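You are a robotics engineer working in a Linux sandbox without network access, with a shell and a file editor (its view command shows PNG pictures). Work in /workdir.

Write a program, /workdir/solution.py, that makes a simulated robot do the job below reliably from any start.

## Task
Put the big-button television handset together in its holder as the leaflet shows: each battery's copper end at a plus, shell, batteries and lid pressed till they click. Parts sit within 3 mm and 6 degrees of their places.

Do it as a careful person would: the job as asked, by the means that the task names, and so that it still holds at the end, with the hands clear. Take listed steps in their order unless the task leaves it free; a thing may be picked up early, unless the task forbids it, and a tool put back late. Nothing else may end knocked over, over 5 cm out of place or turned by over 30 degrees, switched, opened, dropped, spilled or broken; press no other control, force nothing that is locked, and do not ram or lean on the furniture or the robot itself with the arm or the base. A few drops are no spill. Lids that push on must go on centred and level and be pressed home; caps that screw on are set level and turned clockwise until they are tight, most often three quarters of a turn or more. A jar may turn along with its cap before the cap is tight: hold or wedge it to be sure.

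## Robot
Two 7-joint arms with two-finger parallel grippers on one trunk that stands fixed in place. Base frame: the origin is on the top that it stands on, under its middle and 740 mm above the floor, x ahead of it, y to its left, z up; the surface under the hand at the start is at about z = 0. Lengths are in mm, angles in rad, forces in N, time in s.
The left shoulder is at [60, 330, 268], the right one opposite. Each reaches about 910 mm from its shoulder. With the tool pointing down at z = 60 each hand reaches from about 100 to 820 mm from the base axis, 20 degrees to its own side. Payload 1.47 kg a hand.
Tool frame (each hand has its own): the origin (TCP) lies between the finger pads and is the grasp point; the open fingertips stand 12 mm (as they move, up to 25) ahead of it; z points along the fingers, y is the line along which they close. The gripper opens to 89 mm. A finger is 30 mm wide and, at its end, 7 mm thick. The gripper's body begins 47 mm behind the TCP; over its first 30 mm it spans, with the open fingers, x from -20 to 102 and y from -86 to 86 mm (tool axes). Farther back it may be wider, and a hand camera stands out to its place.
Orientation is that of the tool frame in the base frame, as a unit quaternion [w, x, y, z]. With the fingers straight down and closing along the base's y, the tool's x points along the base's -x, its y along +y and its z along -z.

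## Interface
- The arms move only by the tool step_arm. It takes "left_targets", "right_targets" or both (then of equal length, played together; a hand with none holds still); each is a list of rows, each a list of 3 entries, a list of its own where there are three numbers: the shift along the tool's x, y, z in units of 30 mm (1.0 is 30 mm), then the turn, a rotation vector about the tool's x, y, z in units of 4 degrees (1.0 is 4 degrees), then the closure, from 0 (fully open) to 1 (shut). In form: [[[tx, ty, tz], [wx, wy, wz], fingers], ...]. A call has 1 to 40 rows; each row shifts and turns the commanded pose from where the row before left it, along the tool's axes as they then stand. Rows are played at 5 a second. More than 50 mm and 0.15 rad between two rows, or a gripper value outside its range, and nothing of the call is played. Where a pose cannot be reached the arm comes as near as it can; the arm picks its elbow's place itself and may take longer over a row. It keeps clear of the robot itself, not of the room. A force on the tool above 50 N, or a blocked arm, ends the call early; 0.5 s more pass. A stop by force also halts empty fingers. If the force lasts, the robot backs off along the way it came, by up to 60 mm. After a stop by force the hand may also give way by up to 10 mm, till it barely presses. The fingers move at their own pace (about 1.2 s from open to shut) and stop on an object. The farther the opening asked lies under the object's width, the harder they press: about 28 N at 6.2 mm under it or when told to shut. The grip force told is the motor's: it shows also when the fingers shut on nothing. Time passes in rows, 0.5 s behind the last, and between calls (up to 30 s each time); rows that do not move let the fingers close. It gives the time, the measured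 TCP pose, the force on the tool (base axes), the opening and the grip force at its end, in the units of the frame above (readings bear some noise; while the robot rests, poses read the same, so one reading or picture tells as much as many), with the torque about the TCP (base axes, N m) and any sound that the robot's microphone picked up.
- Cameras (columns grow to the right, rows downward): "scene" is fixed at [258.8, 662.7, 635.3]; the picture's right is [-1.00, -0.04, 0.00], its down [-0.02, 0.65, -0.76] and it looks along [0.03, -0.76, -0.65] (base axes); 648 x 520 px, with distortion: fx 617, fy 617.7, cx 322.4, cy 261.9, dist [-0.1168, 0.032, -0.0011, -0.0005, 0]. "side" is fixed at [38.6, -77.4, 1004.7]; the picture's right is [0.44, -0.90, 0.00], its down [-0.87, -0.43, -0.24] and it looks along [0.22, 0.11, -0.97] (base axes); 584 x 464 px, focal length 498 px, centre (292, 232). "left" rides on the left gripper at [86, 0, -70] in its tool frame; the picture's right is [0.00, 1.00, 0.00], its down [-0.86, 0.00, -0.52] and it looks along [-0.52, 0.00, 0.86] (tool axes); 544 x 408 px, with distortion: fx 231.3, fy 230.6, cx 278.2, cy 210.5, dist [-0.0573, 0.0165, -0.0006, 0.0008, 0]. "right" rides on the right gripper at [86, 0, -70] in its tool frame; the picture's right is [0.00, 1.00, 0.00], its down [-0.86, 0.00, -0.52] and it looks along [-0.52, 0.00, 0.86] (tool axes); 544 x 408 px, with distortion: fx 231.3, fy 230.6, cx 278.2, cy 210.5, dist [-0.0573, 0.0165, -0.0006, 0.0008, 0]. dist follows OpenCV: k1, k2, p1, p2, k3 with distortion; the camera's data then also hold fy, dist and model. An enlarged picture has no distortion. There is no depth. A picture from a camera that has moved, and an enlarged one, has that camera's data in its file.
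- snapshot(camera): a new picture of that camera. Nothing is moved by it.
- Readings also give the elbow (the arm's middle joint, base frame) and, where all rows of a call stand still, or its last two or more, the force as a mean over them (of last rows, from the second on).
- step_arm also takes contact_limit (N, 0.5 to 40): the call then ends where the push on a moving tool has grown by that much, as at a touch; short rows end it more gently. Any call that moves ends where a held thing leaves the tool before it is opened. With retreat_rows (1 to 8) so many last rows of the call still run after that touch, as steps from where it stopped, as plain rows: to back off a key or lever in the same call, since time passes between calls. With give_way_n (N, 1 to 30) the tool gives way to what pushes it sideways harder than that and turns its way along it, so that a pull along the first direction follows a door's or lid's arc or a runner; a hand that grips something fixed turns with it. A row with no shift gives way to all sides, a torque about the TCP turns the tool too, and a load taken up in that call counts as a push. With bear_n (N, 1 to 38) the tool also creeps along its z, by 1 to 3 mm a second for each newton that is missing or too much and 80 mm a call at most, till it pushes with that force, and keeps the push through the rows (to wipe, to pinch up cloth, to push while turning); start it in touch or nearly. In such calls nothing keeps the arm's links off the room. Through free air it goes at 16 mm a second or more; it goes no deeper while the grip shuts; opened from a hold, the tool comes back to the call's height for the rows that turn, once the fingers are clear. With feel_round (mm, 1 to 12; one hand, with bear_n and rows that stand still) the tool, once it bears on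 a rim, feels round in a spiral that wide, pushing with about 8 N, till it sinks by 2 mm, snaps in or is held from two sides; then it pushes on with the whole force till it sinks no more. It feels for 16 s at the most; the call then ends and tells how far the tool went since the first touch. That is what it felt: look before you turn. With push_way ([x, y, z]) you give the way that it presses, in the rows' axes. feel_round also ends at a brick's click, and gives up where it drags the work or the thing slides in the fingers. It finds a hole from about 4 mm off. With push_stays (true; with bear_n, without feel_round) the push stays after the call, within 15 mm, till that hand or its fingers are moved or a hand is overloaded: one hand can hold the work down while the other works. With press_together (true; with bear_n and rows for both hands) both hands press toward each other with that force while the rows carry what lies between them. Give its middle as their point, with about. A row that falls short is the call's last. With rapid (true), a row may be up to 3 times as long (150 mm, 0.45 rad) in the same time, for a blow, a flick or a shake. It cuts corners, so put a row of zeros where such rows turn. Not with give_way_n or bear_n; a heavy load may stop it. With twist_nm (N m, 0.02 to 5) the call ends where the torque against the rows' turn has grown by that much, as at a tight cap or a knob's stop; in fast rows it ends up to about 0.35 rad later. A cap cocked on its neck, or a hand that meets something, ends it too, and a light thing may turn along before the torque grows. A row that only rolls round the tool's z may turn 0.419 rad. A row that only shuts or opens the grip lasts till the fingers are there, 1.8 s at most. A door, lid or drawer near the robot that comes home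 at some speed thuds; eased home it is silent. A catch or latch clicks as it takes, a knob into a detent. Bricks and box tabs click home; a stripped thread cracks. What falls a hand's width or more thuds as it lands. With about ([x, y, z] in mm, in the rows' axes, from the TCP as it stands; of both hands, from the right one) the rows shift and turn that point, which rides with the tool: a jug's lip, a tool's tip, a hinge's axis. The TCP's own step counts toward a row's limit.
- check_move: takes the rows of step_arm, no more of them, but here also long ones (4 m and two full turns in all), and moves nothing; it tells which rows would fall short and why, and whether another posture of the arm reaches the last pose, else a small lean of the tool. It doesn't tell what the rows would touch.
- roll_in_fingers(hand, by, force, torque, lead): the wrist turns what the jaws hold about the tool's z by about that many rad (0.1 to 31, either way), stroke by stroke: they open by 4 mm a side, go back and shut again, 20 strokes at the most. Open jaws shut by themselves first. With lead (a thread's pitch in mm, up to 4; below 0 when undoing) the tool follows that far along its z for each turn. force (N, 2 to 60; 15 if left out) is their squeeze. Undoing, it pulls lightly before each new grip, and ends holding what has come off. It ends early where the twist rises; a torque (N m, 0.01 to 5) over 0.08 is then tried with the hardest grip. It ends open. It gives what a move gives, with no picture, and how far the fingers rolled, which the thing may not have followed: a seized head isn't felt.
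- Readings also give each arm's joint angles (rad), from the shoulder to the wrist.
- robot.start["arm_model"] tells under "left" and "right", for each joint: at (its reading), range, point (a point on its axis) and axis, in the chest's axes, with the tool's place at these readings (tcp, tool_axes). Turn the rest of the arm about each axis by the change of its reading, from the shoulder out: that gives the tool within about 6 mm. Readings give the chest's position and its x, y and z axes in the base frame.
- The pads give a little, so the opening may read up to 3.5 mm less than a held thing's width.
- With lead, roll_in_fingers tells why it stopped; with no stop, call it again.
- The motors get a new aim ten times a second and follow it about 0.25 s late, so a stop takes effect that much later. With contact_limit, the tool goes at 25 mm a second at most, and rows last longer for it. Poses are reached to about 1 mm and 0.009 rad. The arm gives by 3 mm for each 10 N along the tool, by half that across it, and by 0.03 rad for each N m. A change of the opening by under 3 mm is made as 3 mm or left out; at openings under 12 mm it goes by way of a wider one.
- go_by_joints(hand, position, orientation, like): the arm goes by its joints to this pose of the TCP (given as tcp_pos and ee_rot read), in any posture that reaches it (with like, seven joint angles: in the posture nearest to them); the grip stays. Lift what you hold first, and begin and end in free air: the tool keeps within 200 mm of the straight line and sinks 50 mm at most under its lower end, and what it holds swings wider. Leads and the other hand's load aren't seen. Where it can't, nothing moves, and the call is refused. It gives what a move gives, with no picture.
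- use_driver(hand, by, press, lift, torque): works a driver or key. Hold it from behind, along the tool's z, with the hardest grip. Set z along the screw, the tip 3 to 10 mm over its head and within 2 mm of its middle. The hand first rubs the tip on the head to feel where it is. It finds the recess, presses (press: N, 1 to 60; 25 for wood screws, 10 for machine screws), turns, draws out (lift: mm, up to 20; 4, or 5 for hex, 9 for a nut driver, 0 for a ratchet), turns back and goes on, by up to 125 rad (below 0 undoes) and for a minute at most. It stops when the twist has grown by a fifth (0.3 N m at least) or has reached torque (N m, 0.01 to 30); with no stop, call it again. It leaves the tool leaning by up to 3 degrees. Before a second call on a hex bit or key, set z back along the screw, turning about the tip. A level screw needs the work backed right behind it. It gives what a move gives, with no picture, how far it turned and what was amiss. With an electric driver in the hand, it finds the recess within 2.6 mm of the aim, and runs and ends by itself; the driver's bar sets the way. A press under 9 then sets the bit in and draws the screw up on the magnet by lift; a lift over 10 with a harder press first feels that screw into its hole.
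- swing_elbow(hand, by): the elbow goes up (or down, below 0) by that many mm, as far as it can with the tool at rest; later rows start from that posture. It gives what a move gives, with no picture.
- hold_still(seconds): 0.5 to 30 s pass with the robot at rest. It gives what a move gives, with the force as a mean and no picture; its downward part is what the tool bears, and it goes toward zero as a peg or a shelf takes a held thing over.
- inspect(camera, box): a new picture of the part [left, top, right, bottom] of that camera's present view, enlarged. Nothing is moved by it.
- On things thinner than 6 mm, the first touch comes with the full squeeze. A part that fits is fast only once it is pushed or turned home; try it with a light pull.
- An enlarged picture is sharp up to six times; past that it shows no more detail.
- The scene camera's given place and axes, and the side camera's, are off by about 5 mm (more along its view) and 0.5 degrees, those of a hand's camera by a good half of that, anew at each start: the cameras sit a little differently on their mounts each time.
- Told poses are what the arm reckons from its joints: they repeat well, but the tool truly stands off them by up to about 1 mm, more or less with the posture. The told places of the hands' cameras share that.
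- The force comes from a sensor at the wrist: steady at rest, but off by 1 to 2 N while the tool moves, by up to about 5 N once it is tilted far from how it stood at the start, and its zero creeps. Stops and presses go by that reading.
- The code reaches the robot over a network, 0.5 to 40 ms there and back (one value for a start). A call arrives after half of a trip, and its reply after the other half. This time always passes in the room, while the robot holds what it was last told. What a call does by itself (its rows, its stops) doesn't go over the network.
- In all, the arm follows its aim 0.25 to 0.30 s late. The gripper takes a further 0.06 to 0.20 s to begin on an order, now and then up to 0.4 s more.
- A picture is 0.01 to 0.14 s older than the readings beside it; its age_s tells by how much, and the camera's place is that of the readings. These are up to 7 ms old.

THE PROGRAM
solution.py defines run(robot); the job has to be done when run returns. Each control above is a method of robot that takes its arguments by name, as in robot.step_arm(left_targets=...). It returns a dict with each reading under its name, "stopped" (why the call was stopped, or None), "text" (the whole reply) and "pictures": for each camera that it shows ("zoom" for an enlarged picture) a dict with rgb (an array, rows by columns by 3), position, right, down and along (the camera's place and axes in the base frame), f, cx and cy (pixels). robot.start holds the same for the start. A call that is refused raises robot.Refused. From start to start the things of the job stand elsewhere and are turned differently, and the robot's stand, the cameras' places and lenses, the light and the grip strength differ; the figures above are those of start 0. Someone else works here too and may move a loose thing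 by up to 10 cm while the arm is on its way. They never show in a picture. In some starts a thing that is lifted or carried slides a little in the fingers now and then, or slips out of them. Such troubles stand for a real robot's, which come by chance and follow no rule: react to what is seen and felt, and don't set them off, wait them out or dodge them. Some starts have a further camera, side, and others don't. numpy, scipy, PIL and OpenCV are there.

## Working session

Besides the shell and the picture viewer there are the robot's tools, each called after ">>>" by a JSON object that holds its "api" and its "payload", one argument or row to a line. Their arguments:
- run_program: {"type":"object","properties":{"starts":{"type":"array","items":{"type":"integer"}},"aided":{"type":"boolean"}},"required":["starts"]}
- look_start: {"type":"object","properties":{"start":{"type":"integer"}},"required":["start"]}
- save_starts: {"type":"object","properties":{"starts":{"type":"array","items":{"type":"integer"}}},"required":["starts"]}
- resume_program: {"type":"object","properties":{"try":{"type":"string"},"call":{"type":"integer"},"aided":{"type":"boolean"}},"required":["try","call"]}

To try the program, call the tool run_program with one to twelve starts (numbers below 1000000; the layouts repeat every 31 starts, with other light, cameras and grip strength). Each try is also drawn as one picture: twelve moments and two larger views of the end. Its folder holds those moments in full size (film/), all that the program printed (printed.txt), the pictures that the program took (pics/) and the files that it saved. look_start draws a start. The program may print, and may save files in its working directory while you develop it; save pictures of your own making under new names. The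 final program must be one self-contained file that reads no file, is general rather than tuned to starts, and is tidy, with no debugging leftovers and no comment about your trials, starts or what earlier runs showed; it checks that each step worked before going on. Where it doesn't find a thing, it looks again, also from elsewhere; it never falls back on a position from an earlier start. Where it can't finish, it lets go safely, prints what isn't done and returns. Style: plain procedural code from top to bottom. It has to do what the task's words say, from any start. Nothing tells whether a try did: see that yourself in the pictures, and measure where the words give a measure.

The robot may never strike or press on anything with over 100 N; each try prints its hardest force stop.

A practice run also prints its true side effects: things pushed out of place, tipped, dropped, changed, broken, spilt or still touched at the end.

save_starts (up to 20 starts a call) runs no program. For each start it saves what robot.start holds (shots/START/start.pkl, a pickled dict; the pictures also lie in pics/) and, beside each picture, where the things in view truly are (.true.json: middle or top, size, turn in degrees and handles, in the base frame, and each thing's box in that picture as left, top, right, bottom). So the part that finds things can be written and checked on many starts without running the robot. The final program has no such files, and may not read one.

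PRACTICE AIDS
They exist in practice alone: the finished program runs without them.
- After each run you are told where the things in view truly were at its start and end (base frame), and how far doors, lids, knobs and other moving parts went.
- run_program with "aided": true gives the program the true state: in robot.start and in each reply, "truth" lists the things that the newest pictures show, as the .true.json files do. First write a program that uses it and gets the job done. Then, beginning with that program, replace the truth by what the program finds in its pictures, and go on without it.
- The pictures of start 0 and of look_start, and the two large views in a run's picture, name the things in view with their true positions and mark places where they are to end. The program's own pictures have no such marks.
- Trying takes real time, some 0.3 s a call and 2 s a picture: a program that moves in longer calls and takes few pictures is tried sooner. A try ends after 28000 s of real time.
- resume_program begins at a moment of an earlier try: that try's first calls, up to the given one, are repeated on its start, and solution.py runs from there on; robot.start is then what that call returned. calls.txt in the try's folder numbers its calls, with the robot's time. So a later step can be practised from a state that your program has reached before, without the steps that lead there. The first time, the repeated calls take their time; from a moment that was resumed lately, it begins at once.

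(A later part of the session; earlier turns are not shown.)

>>> {"api": "run_program", "payload": {
  "starts": [141,142,143,144,145,146,147,148,149,151,152,153]
}}

```text
start 141: the program ran to its end; ended at 370 s after 279 calls; force stops 0; side effects: none; picture: runs/063_start141/film.png
truly, at the start (base frame, mm): round button middle [526.0, -213.0, 8.0], turned 22.0 degrees; rocker button middle [353.0, -247.0, 8.0], turned -101.0 degrees; rocker button middle [435.0, -68.0, 8.0], turned -83.0 degrees; big round button middle [431.0, -232.0, 8.0], turned -40.0 degrees; square button middle [432.0, -144.0, 8.0], turned -3.0 degrees; square button middle [426.0, -302.0, 8.0], turned -175.0 degrees; square button middle [324.0, -182.0, 8.0], turned -128.0 degrees; square button middle [548.0, -181.0, 8.0], turned -31.0 degrees; circuit board middle [638.0, -288.0, 17.0], turned -48.0 degrees; handset back shell middle [438.0, -461.0, 10.0], turned 162.0 degrees; copper-ended battery middle [590.0, -513.0, 5.0], turned -134.0 degrees; copper-ended battery middle [695.0, -521.0, 13.0], turned -32.0 degrees; battery lid middle [729.0, -466.0, 18.0], turned -32.0 degrees; handset leaflet middle [712.0, -135.0, 133.0], turned -47.0 degrees; handset front shell middle [562.0, -343.0, 24.0], turned -45.0 degrees; ribbed rest middle [638.0, -288.0, 6.0], turned -48.0 degrees
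truly, at the end (base frame, mm): round button middle [622.0, -387.0, 19.0], turned 46.0 degrees; rocker button middle [600.0, -363.0, 19.0], turned -45.0 degrees; rocker button middle [582.0, -380.0, 19.0], turned -45.0 degrees; big round button middle [564.0, -345.0, 19.0], turned -45.0 degrees; square button middle [550.0, -313.0, 19.0], turned -45.0 degrees; square button middle [532.0, -331.0, 19.0], turned -135.0 degrees; square button middle [530.0, -293.0, 19.0], turned -135.0 degrees; square button middle [513.0, -311.0, 19.0], turned -44.0 degrees; circuit board middle [562.0, -343.0, 32.0], turned -45.0 degrees; handset back shell middle [563.0, -343.0, 33.0], turned -45.0 degrees; copper-ended battery middle [523.0, -313.0, 37.0], turned -45.0 degrees; copper-ended battery middle [533.0, -303.0, 37.0], turned 135.0 degrees; battery lid middle [528.0, -308.0, 43.0], turned -45.0 degrees
234 sits second battery; 240 down second battery; The handset is put together.

start 142: the program ran to its end; ended at 483 s after 344 calls; force stops 0; side effects: none; picture: runs/063_start142/film.png
truly, at the start (base frame, mm): round button middle [458.0, 24.0, 8.0], turned 145.0 degrees; rocker button middle [290.0, 85.0, 8.0], turned -89.0 degrees; rocker button middle [378.0, 91.0, 8.0], turned -83.0 degrees; big round button middle [287.0, 13.0, 8.0], turned -101.0 degrees; square button middle [435.0, 76.0, 8.0], turned 51.0 degrees; square button middle [155.0, -41.0, 8.0], turned 2.0 degrees; square button middle [324.0, 100.0, 8.0], turned 63.0 degrees; square button middle [391.0, 9.0, 8.0], turned -107.0 degrees; circuit board middle [452.0, -142.0, 17.0], turned -97.0 degrees; handset back shell middle [157.0, -139.0, 10.0], turned 14.0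 degrees; copper-ended battery middle [235.0, -300.0, 13.0], turned 103.0 degrees; copper-ended battery middle [273.0, -418.0, 5.0], turned 104.0 degrees; battery lid middle [330.0, -321.0, 18.0], turned -90.0 degrees; handset leaflet middle [625.0, -111.0, 133.0], turned -92.0 degrees; handset front shell middle [355.0, -140.0, 24.0], turned -90.0 degrees; battery rest middle [280.0, -321.0, 9.0], turned -90.0 degrees
truly, at the end (base frame, mm): round button middle [366.0, -212.0, 19.0], turned 92.0 degrees; rocker button middle [343.0, -179.0, 19.0], turned -90.0 degrees; rocker button middle [368.0, -179.0, 19.0], turned -90.0 degrees; big round button middle [355.0, -141.0, 19.0], turned -87.0 degrees; square button middle [368.0, -109.0, 19.0], turned 0.0 degrees; square button middle [343.0, -109.0, 19.0], turned 0.0 degrees; square button middle [368.0, -81.0, 19.0], turned 0.0 degrees; square button middle [343.0, -81.0, 19.0], turned -90.0 degrees; circuit board middle [355.0, -140.0, 32.0], turned -90.0 degrees; handset back shell middle [356.0, -140.0, 33.0], turned -90.0 degrees; copper-ended battery middle [362.0, -91.0, 37.0], turned 90.0 degrees; copper-ended battery middle [348.0, -91.0, 37.0], turned -90.0 degrees; battery lid middle [355.0, -91.0, 43.0], turned -90.0 degrees; video lead middle [294.0, -505.0, 3.0]; network plug middle [410.0, -623.0, 7.0], turned -90.0 degrees; video plug middle [408.0, -557.0, 6.0], turned -90.0 degrees
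113 sits round; 119 down round; 268 gras second battery; 284 go held thing l; 287 down second battery; 304 down second battery; The handset is put together.

start 143: the program ran to its end; ended at 496 s after 338 calls; force stops 0; side effects: none; picture: runs/063_start143/film.png
truly, at the start (base frame, mm): round button middle [388.0, 195.0, 8.0], turned -53.0 degrees; rocker button middle [150.0, 103.0, 8.0], turned 3.0 degrees; rocker button middle [389.0, 262.0, 8.0], turned -43.0 degrees; big round button middle [247.0, 79.0, 8.0], turned 121.0 degrees; square button middle [483.0, 163.0, 8.0], turned -81.0 degrees; square button middle [270.0, 159.0, 8.0], turned -160.0 degrees; square button middle [430.0, 144.0, 8.0], turned 132.0 degrees; square button middle [358.0, 114.0, 8.0], turned -68.0 degrees; circuit board middle [463.0, 11.0, 17.0], turned -96.0 degrees; handset back shell middle [175.0, -55.0, 10.0], turned 29.0 degrees; copper-ended battery middle [397.0, -307.0, 5.0], turned -39.0 degrees; copper-ended battery middle [232.0, -218.0, 13.0], turned -87.0 degrees; battery lid middle [297.0, -215.0, 18.0], turned -87.0 degrees; handset front shell middle [355.0, -40.0, 24.0], turned -90.0 degrees; ribbed rest middle [463.0, 11.0, 6.0], turned -96.0 degrees; handset leaflet middle [617.0, -36.0, 133.0], turned -90.0 degrees
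truly, at the end (base frame, mm): round button middle [366.0, -113.0, 19.0], turned -90.0 degrees; rocker button middle [367.0, -80.0, 19.0], turned -90.0 degrees; rocker button middle [342.0, -79.0, 19.0], turned -90.0 degrees; big round button middle [355.0, -42.0, 19.0], turned 89.0 degrees; square button middle [368.0, -9.0, 19.0], turned -90.0 degrees; square button middle [342.0, -9.0, 19.0], turned -180.0 degrees; square button middle [368.0, 19.0, 19.0], turned 90.0 degrees; square button middle [343.0, 19.0, 19.0], turned -90.0 degrees; circuit board middle [355.0, -39.0, 32.0], turned -90.0 degrees; handset back shell middle [355.0, -39.0, 33.0], turned -90.0 degrees; copper-ended battery middle [362.0, 10.0, 37.0], turned 89.0 degrees; copper-ended battery middle [348.0, 10.0, 37.0], turned -90.0 degrees; battery lid middle [355.0, 10.0, 44.0], turned -90.0 degrees; network plug middle [410.0, -523.0, 7.0], turned -90.0 degrees; video lead middle [294.0, -405.0, 3.0]
238 gras first battery; 258 down first battery; 312 lowe battery lid; 318 down battery lid; The handset is put together.

start 144: the program ran to its end; ended at 519 s after 365 calls; force stops 0; side effects: none; picture: runs/063_start144/film.png
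truly, at the start (base frame, mm): round button middle [432.0, 130.0, 8.0], turned 17.0 degrees; rocker button middle [245.0, 164.0, 8.0], turned 102.0 degrees; rocker button middle [498.0, 138.0, 8.0], turned -121.0 degrees; big round button middle [282.0, 77.0, 8.0], turned -107.0 degrees; square button middle [419.0, 216.0, 8.0], turned -130.0 degrees; square button middle [279.0, -87.0, 8.0], turned -62.0 degrees; square button middle [329.0, 119.0, 8.0], turned -115.0 degrees; square button middle [388.0, 119.0, 8.0], turned -54.0 degrees; circuit board middle [453.0, -4.0, 17.0], turned -83.0 degrees; handset back shell middle [136.0, 49.0, 10.0], turned 64.0 degrees; copper-ended battery middle [284.0, -177.0, 5.0], turned -137.0 degrees; copper-ended battery middle [348.0, -275.0, 13.0], turned -88.0 degrees; battery lid middle [413.0, -272.0, 18.0], turned -88.0 degrees; battery rest middle [363.0, -274.0, 9.0], turned -88.0 degrees; router middle [574.0, -338.0, 80.0], turned -90.0 degrees; handset front shell middle [355.0, -40.0, 24.0], turned -90.0 degrees
truly, at the end (base frame, mm): round button middle [367.0, -113.0, 19.0], turned 0.0 degrees; rocker button middle [368.0, -80.0, 19.0], turned 90.0 degrees; rocker button middle [343.0, -80.0, 19.0], turned -90.0 degrees; big round button middle [356.0, -41.0, 19.0], turned -90.0 degrees; square button middle [368.0, -10.0, 19.0], turned 179.0 degrees; square button middle [343.0, -10.0, 19.0], turned -89.0 degrees; square button middle [368.0, 18.0, 19.0], turned -90.0 degrees; square button middle [343.0, 19.0, 19.0], turned -92.0 degrees; circuit board middle [356.0, -39.0, 32.0], turned -90.0 degrees; handset back shell middle [356.0, -39.0, 33.0], turned -90.0 degrees; copper-ended battery middle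 [363.0, 10.0, 37.0], turned 90.0 degrees; copper-ended battery middle [348.0, 10.0, 37.0], turned -90.0 degrees; battery lid middle [356.0, 10.0, 43.0], turned -90.0 degrees; network plug middle [410.0, -523.0, 7.0], turned -90.0 degrees; video lead middle [294.0, -405.0, 3.0]
68 loca first rocker; 231 sits back shell; 238 down back shell; 275 go held thing l; 279 down first battery; 281 show first battery; 306 down first battery; The handset is put together.

start 145: the program ran to its end; ended at 587 s after 412 calls; force stops 0; side effects: none; picture: runs/063_start145/film.png
truly, at the start (base frame, mm): round button middle [454.0, -21.0, 8.0], turned -100.0 degrees; rocker button middle [266.0, 64.0, 8.0], turned 147.0 degrees; rocker button middle [404.0, 88.0, 8.0], turned -94.0 degrees; big round button middle [214.0, -81.0, 8.0], turned -115.0 degrees; square button middle [425.0, 140.0, 8.0], turned -21.0 degrees; square button middle [302.0, -19.0, 8.0], turned 80.0 degrees; square button middle [318.0, 127.0, 8.0], turned 105.0 degrees; square button middle [393.0, 44.0, 8.0], turned 27.0 degrees; circuit board middle [443.0, -169.0, 17.0], turned -90.0 degrees; handset back shell middle [135.0, -149.0, 10.0], turned -3.0 degrees; copper-ended battery middle [220.0, -331.0, 5.0], turned 61.0 degrees; copper-ended battery middle [334.0, -288.0, 13.0], turned 156.0 degrees; battery lid middle [405.0, -325.0, 18.0], turned -90.0 degrees; router middle [574.0, -438.0, 80.0], turned -90.0 degrees; video plug middle [407.0, -453.0, 6.0], turned -90.0 degrees; battery rest middle [355.0, -325.0, 9.0], turned -90.0 degrees
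truly, at the end (base frame, mm): round button middle [367.0, -213.0, 19.0], turned -91.0 degrees; rocker button middle [368.0, -180.0, 19.0], turned 90.0 degrees; rocker button middle [343.0, -180.0, 19.0], turned -90.0 degrees; big round button middle [356.0, -142.0, 19.0], turned 179.0 degrees; square button middle [368.0, -110.0, 19.0], turned 0.0 degrees; square button middle [343.0, -110.0, 19.0], turned 90.0 degrees; square button middle [368.0, -82.0, 19.0], turned 90.0 degrees; square button middle [343.0, -82.0, 19.0], turned 0.0 degrees; circuit board middle [355.0, -140.0, 32.0], turned -90.0 degrees; handset back shell middle [356.0, -140.0, 33.0], turned -90.0 degrees; copper-ended battery middle [349.0, -91.0, 37.0], turned -90.0 degrees; copper-ended battery middle [363.0, -91.0, 37.0], turned 90.0 degrees; battery lid middle [356.0, -90.0, 44.0], turned -90.0 degrees; video lead middle [293.0, -505.0, 3.0]; network plug middle [410.0, -623.0, 7.0], turned -90.0 degrees; video plug middle [407.0, -557.0, 6.0], turned -90.0 degrees
131 loca green; 255 down first battery; 264 sits first battery; 270 down first battery; 331 loca battery lid; 336 go ; 338 go ; 343 go ; 348 go ; 371 gras battery lid; 391 down battery lid; The handset is put together.

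start 146: the program ran to its end; ended at 388 s after 273 calls; force stops 0; side effects: none; picture: runs/063_start146/film.png
truly, at the start (base frame, mm): round button middle [573.0, -196.0, 8.0], turned 111.0 degrees; rocker button middle [402.0, -174.0, 8.0], turned 77.0 degrees; rocker button middle [472.0, -197.0, 8.0], turned 162.0 degrees; big round button middle [449.0, -286.0, 8.0], turned 46.0 degrees; square button middle [525.0, -154.0, 8.0], turned -2.0 degrees; square button middle [373.0, -340.0, 8.0], turned -51.0 degrees; square button middle [367.0, -221.0, 8.0], turned -139.0 degrees; square button middle [544.0, -232.0, 8.0], turned 42.0 degrees; circuit board middle [668.0, -300.0, 17.0], turned -48.0 degrees; handset back shell middle [459.0, -531.0, 10.0], turned -36.0 degrees; copper-ended battery middle [613.0, -609.0, 13.0], turned -50.0 degrees; copper-ended battery middle [687.0, -620.0, 5.0], turned 41.0 degrees; battery lid middle [697.0, -538.0, 18.0], turned -50.0 degrees; handset front shell middle [598.0, -378.0, 24.0], turned -45.0 degrees; handset leaflet middle [763.0, -170.0, 133.0], turned -44.0 degrees; battery rest middle [658.0, -570.0, 9.0], turned -50.0 degrees
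truly, at the end (base frame, mm): round button middle [658.0, -422.0, 19.0], turned 45.0 degrees; rocker button middle [618.0, -416.0, 19.0], turned -45.0 degrees; rocker button middle [636.0, -398.0, 19.0], turned 135.0 degrees; big round button middle [600.0, -380.0, 19.0], turned 45.0 degrees; square button middle [586.0, -348.0, 19.0], turned -45.0 degrees; square button middle [568.0, -366.0, 19.0], turned -45.0 degrees; square button middle [566.0, -329.0, 19.0], turned -135.0 degrees; square button middle [548.0, -346.0, 19.0], turned 45.0 degrees; circuit board middle [599.0, -379.0, 32.0], turned -45.0 degrees; handset back shell middle [598.0, -378.0, 33.0], turned -45.0 degrees; copper-ended battery middle [569.0, -339.0, 37.0], turned 135.0 degrees; copper-ended battery middle [559.0, -349.0, 37.0], turned -45.0 degrees; battery lid middle [564.0, -344.0, 43.0], turned -45.0 degrees
The handset is put together.

start 147: the program ran to its end; ended at 396 s after 297 calls; force stops 0; side effects: none; picture: runs/063_start147/film.png
truly, at the start (base frame, mm): round button middle [513.0, -188.0, 8.0], turned 78.0 degrees; rocker button middle [305.0, -398.0, 8.0], turned 174.0 degrees; rocker button middle [488.0, -109.0, 8.0], turned -38.0 degrees; big round button middle [373.0, -303.0, 8.0], turned -65.0 degrees; square button middle [355.0, -161.0, 8.0], turned 94.0 degrees; square button middle [361.0, -357.0, 8.0], turned -175.0 degrees; square button middle [318.0, -312.0, 8.0], turned -2.0 degrees; square button middle [446.0, -181.0, 8.0], turned -32.0 degrees; circuit board middle [651.0, -276.0, 17.0], turned -47.0 degrees; handset back shell middle [420.0, -479.0, 10.0], turned -156.0 degrees; copper-ended battery middle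 [560.0, -654.0, 5.0], turned 128.0 degrees; copper-ended battery middle [745.0, -541.0, 5.0], turned 141.0 degrees; battery lid middle [717.0, -445.0, 18.0], turned -49.0 degrees; handset front shell middle [562.0, -343.0, 24.0], turned -45.0 degrees; battery rest middle [679.0, -478.0, 9.0], turned -49.0 degrees; ribbed rest middle [651.0, -276.0, 6.0], turned -47.0 degrees
truly, at the end (base frame, mm): round button middle [622.0, -387.0, 19.0], turned 44.0 degrees; rocker button middle [600.0, -362.0, 19.0], turned 135.0 degrees; rocker button middle [582.0, -380.0, 19.0], turned -45.0 degrees; big round button middle [564.0, -344.0, 19.0], turned -46.0 degrees; square button middle [550.0, -313.0, 19.0], turned 45.0 degrees; square button middle [532.0, -331.0, 19.0], turned -135.0 degrees; square button middle [530.0, -293.0, 19.0], turned -45.0 degrees; square button middle [513.0, -311.0, 19.0], turned -45.0 degrees; circuit board middle [563.0, -343.0, 32.0], turned -45.0 degrees; handset back shell middle [563.0, -343.0, 33.0], turned -45.0 degrees; copper-ended battery middle [533.0, -303.0, 37.0], turned 135.0 degrees; copper-ended battery middle [523.0, -313.0, 37.0], turned -44.0 degrees; battery lid middle [528.0, -308.0, 43.0], turned -45.0 degrees
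187 sits circuit board; 193 down circuit board; The handset is put together.

start 148: the program ran to its end; ended at 465 s after 335 calls; force stops 0; side effects: none; picture: runs/063_start148/film.png
truly, at the start (base frame, mm): round button middle [448.0, 125.0, 8.0], turned -17.0 degrees; rocker button middle [111.0, 97.0, 8.0], turned 115.0 degrees; rocker button middle [448.0, 201.0, 8.0], turned -112.0 degrees; big round button middle [281.0, 139.0, 8.0], turned -20.0 degrees; square button middle [310.0, 219.0, 8.0], turned 141.0 degrees; square button middle [277.0, -37.0, 8.0], turned 21.0 degrees; square button middle [377.0, 218.0, 8.0], turned -66.0 degrees; square button middle [398.0, 137.0, 8.0], turned -89.0 degrees; circuit board middle [447.0, -19.0, 17.0], turned -94.0 degrees; handset back shell middle [192.0, 10.0, 10.0], turned 101.0 degrees; copper-ended battery middle [235.0, -179.0, 10.0], turned 22.0 degrees; copper-ended battery middle [194.0, -286.0, 5.0], turned 34.0 degrees; battery lid middle [379.0, -214.0, 18.0], turned -94.0 degrees; handset front shell middle [355.0, -40.0, 24.0], turned -90.0 degrees; handset leaflet middle [609.0, -61.0, 133.0], turned -87.0 degrees; battery rest middle [329.0, -211.0, 9.0], turned -94.0 degrees
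truly, at the end (base frame, mm): round button middle [366.0, -112.0, 19.0], turned 5.0 degrees; rocker button middle [368.0, -79.0, 19.0], turned 90.0 degrees; rocker button middle [343.0, -79.0, 19.0], turned -90.0 degrees; big round button middle [355.0, -41.0, 19.0], turned 0.0 degrees; square button middle [368.0, -9.0, 19.0], turned 89.0 degrees; square button middle [343.0, -9.0, 19.0], turned 2.0 degrees; square button middle [368.0, 19.0, 19.0], turned -90.0 degrees; square button middle [343.0, 19.0, 19.0], turned -88.0 degrees; circuit board middle [355.0, -40.0, 32.0], turned -90.0 degrees; handset back shell middle [355.0, -39.0, 33.0], turned -90.0 degrees; copper-ended battery middle [363.0, 10.0, 37.0], turned 90.0 degrees; copper-ended battery middle [348.0, 10.0, 37.0], turned -90.0 degrees; battery lid middle [355.0, 10.0, 43.0], turned -90.0 degrees; video lead middle [294.0, -405.0, 3.0]
238 gras first battery; 263 down first battery; 296 down second battery; The handset is put together.

start 149: the program ran to its end; ended at 448 s after 326 calls; force stops 0; side effects: none; picture: runs/063_start149/film.png
truly, at the start (base frame, mm): round button middle [444.0, 104.0, 8.0], turned -113.0 degrees; rocker button middle [122.0, 183.0, 8.0], turned 1.0 degrees; rocker button middle [374.0, 172.0, 8.0], turned -13.0 degrees; big round button middle [325.0, 127.0, 8.0], turned -170.0 degrees; square button middle [432.0, 142.0, 8.0], turned 76.0 degrees; square button middle [254.0, 158.0, 8.0], turned -115.0 degrees; square button middle [365.0, 213.0, 8.0], turned -109.0 degrees; square button middle [380.0, 117.0, 8.0], turned 121.0 degrees; circuit board middle [453.0, -29.0, 17.0], turned -91.0 degrees; handset back shell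 middle [181.0, -35.0, 10.0], turned -100.0 degrees; copper-ended battery middle [145.0, -236.0, 5.0], turned 80.0 degrees; copper-ended battery middle [246.0, -321.0, 5.0], turned 130.0 degrees; battery lid middle [362.0, -222.0, 18.0], turned -92.0 degrees; handset front shell middle [355.0, -40.0, 24.0], turned -90.0 degrees; ribbed rest middle [453.0, -29.0, 6.0], turned -91.0 degrees; handset leaflet middle [615.0, -55.0, 133.0], turned -93.0 degrees
truly, at the end (base frame, mm): round button middle [366.0, -113.0, 19.0], turned -90.0 degrees; rocker button middle [342.0, -79.0, 19.0], turned -91.0 degrees; rocker button middle [367.0, -80.0, 19.0], turned 90.0 degrees; big round button middle [355.0, -41.0, 19.0], turned -179.0 degrees; square button middle [367.0, -10.0, 19.0], turned 90.0 degrees; square button middle [342.0, -10.0, 19.0], turned -90.0 degrees; square button middle [367.0, 19.0, 19.0], turned -90.0 degrees; square button middle [342.0, 19.0, 19.0], turned 90.0 degrees; circuit board middle [355.0, -39.0, 32.0], turned -90.0 degrees; handset back shell middle [355.0, -39.0, 33.0], turned -90.0 degrees; copper-ended battery middle [362.0, 10.0, 37.0], turned 90.0 degrees; copper-ended battery middle [348.0, 10.0, 37.0], turned -90.0 degrees; battery lid middle [355.0, 10.0, 43.0], turned -90.0 degrees; network plug middle [410.0, -523.0, 7.0], turned -90.0 degrees; video lead middle [293.0, -405.0, 3.0]
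90 down second rocker; 255 down first battery; 287 down second battery; The handset is put together.

start 151: the program ran to its end; ended at 439 s after 315 calls; force stops 0; side effects: none; picture: runs/063_start151/film.png
truly, at the start (base frame, mm): round button middle [441.0, 127.0, 8.0], turned -25.0 degrees; rocker button middle [144.0, 117.0, 8.0], turned -87.0 degrees; rocker button middle [395.0, 111.0, 8.0], turned 55.0 degrees; big round button middle [340.0, 110.0, 8.0], turned -72.0 degrees; square button middle [380.0, 201.0, 8.0], turned 133.0 degrees; square button middle [240.0, 107.0, 8.0], turned 15.0 degrees; square button middle [241.0, 177.0, 8.0], turned 25.0 degrees; square button middle [445.0, 83.0, 8.0], turned 107.0 degrees; circuit board middle [459.0, -57.0, 17.0], turned -89.0 degrees; handset back shell middle [173.0, -47.0, 10.0], turned -149.0 degrees; copper-ended battery middle [247.0, -154.0, 5.0], turned 37.0 degrees; copper-ended battery middle [446.0, -285.0, 5.0], turned 178.0 degrees; battery lid middle [359.0, -220.0, 18.0], turned -91.0 degrees; handset front shell middle [355.0, -40.0, 24.0], turned -90.0 degrees; handset leaflet middle [600.0, -24.0, 133.0], turned -89.0 degrees; ribbed rest middle [459.0, -57.0, 6.0], turned -89.0 degrees
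truly, at the end (base frame, mm): round button middle [366.0, -113.0, 19.0], turned -2.0 degrees; rocker button middle [342.0, -80.0, 19.0], turned -90.0 degrees; rocker button middle [367.0, -80.0, 19.0], turned 90.0 degrees; big round button middle [355.0, -42.0, 19.0], turned -90.0 degrees; square button middle [367.0, -9.0, 19.0], turned 90.0 degrees; square button middle [342.0, -9.0, 19.0], turned 0.0 degrees; square button middle [367.0, 19.0, 19.0], turned 0.0 degrees; square button middle [342.0, 19.0, 19.0], turned 90.0 degrees; circuit board middle [355.0, -39.0, 32.0], turned -90.0 degrees; handset back shell middle [355.0, -39.0, 33.0], turned -90.0 degrees; copper-ended battery middle [347.0, 10.0, 37.0], turned -89.0 degrees; copper-ended battery middle [362.0, 10.0, 37.0], turned 90.0 degrees; battery lid middle [354.0, 10.0, 43.0], turned -90.0 degrees; network plug middle [410.0, -523.0, 7.0], turned -90.0 degrees; video lead middle [293.0, -405.0, 3.0]
252 loca second battery; 276 down second battery; The handset is put together.

start 152: the program ran to its end; ended at 397 s after 295 calls; force stops 0; side effects: none; picture: runs/063_start152/film.png
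truly, at the start (base frame, mm): round button middle [410.0, 189.0, 8.0], turned -91.0 degrees; rocker button middle [237.0, 173.0, 8.0], turned 32.0 degrees; rocker button middle [450.0, 93.0, 8.0], turned 32.0 degrees; big round button middle [280.0, 98.0, 8.0], turned -116.0 degrees; square button middle [457.0, 155.0, 8.0], turned 117.0 degrees; square button middle [130.0, 109.0, 8.0], turned 18.0 degrees; square button middle [424.0, 224.0, 8.0], turned -91.0 degrees; square button middle [385.0, 128.0, 8.0], turned -42.0 degrees; circuit board middle [445.0, -65.0, 17.0], turned -90.0 degrees; handset back shell middle [159.0, -18.0, 10.0], turned 56.0 degrees; copper-ended battery middle [256.0, -213.0, 13.0], turned -93.0 degrees; copper-ended battery middle [414.0, -292.0, 5.0], turned -140.0 degrees; battery lid middle [365.0, -218.0, 18.0], turned -93.0 degrees; handset leaflet middle [613.0, -44.0, 133.0], turned -93.0 degrees; handset front shell middle [355.0, -40.0, 24.0], turned -90.0 degrees; battery rest middle [315.0, -216.0, 9.0], turned -93.0 degrees
truly, at the end (base frame, mm): round button middle [367.0, -112.0, 19.0], turned -81.0 degrees; rocker button middle [368.0, -79.0, 19.0], turned 90.0 degrees; rocker button middle [343.0, -79.0, 19.0], turned 90.0 degrees; big round button middle [355.0, -41.0, 19.0], turned -90.0 degrees; square button middle [368.0, -9.0, 19.0], turned 90.0 degrees; square button middle [343.0, -9.0, 19.0], turned 0.0 degrees; square button middle [368.0, 19.0, 19.0], turned -90.0 degrees; square button middle [343.0, 19.0, 19.0], turned -90.0 degrees; circuit board middle [356.0, -39.0, 32.0], turned -90.0 degrees; handset back shell middle [355.0, -39.0, 33.0], turned -90.0 degrees; copper-ended battery middle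 [348.0, 10.0, 37.0], turned -90.0 degrees; copper-ended battery middle [363.0, 10.0, 37.0], turned 90.0 degrees; battery lid middle [356.0, 10.0, 43.0], turned -90.0 degrees; network plug middle [410.0, -523.0, 7.0], turned -90.0 degrees; video lead middle [293.0, -405.0, 3.0]
The handset is put together.

start 153: the program ran to its end; ended at 501 s after 376 calls; force stops 0; side effects: none; picture: runs/063_start153/film.png
truly, at the start (base frame, mm): round button middle [430.0, 124.0, 8.0], turned -33.0 degrees; rocker button middle [287.0, 82.0, 8.0], turned -76.0 degrees; rocker button middle [478.0, 178.0, 8.0], turned 1.0 degrees; big round button middle [189.0, 12.0, 8.0], turned -100.0 degrees; square button middle [407.0, 192.0, 8.0], turned 162.0 degrees; square button middle [220.0, 64.0, 8.0], turned 163.0 degrees; square button middle [270.0, 156.0, 8.0], turned 133.0 degrees; square button middle [352.0, 147.0, 8.0], turned 32.0 degrees; circuit board middle [447.0, -15.0, 17.0], turned -92.0 degrees; handset back shell middle [171.0, -130.0, 10.0], turned -77.0 degrees; copper-ended battery middle [340.0, -240.0, 13.0], turned 169.0 degrees; copper-ended battery middle [233.0, -306.0, 5.0], turned 169.0 degrees; battery lid middle [438.0, -203.0, 18.0], turned -88.0 degrees; battery rest middle [388.0, -205.0, 9.0], turned -88.0 degrees; handset front shell middle [355.0, -40.0, 24.0], turned -90.0 degrees; handset leaflet middle [617.0, -62.0, 133.0], turned -90.0 degrees
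truly, at the end (base frame, mm): round button middle [366.0, -112.0, 19.0], turned -92.0 degrees; rocker button middle [368.0, -80.0, 19.0], turned -90.0 degrees; rocker button middle [343.0, -79.0, 19.0], turned -91.0 degrees; big round button middle [356.0, -41.0, 19.0], turned -93.0 degrees; square button middle [368.0, -10.0, 19.0], turned -180.0 degrees; square button middle [343.0, -9.0, 19.0], turned 180.0 degrees; square button middle [368.0, 19.0, 19.0], turned 90.0 degrees; square button middle [343.0, 19.0, 19.0], turned 90.0 degrees; circuit board middle [355.0, -39.0, 32.0], turned -90.0 degrees; handset back shell middle [355.0, -39.0, 33.0], turned -90.0 degrees; copper-ended battery middle [348.0, 10.0, 37.0], turned -90.0 degrees; copper-ended battery middle [362.0, 10.0, 37.0], turned 90.0 degrees; battery lid middle [355.0, 10.0, 43.0], turned -90.0 degrees; network plug middle [410.0, -523.0, 7.0], turned -90.0 degrees; video lead middle [293.0, -405.0, 3.0]
158 loca blue; 176 down blue; 277 down back shell; 337 down second battery; The handset is put together.
```

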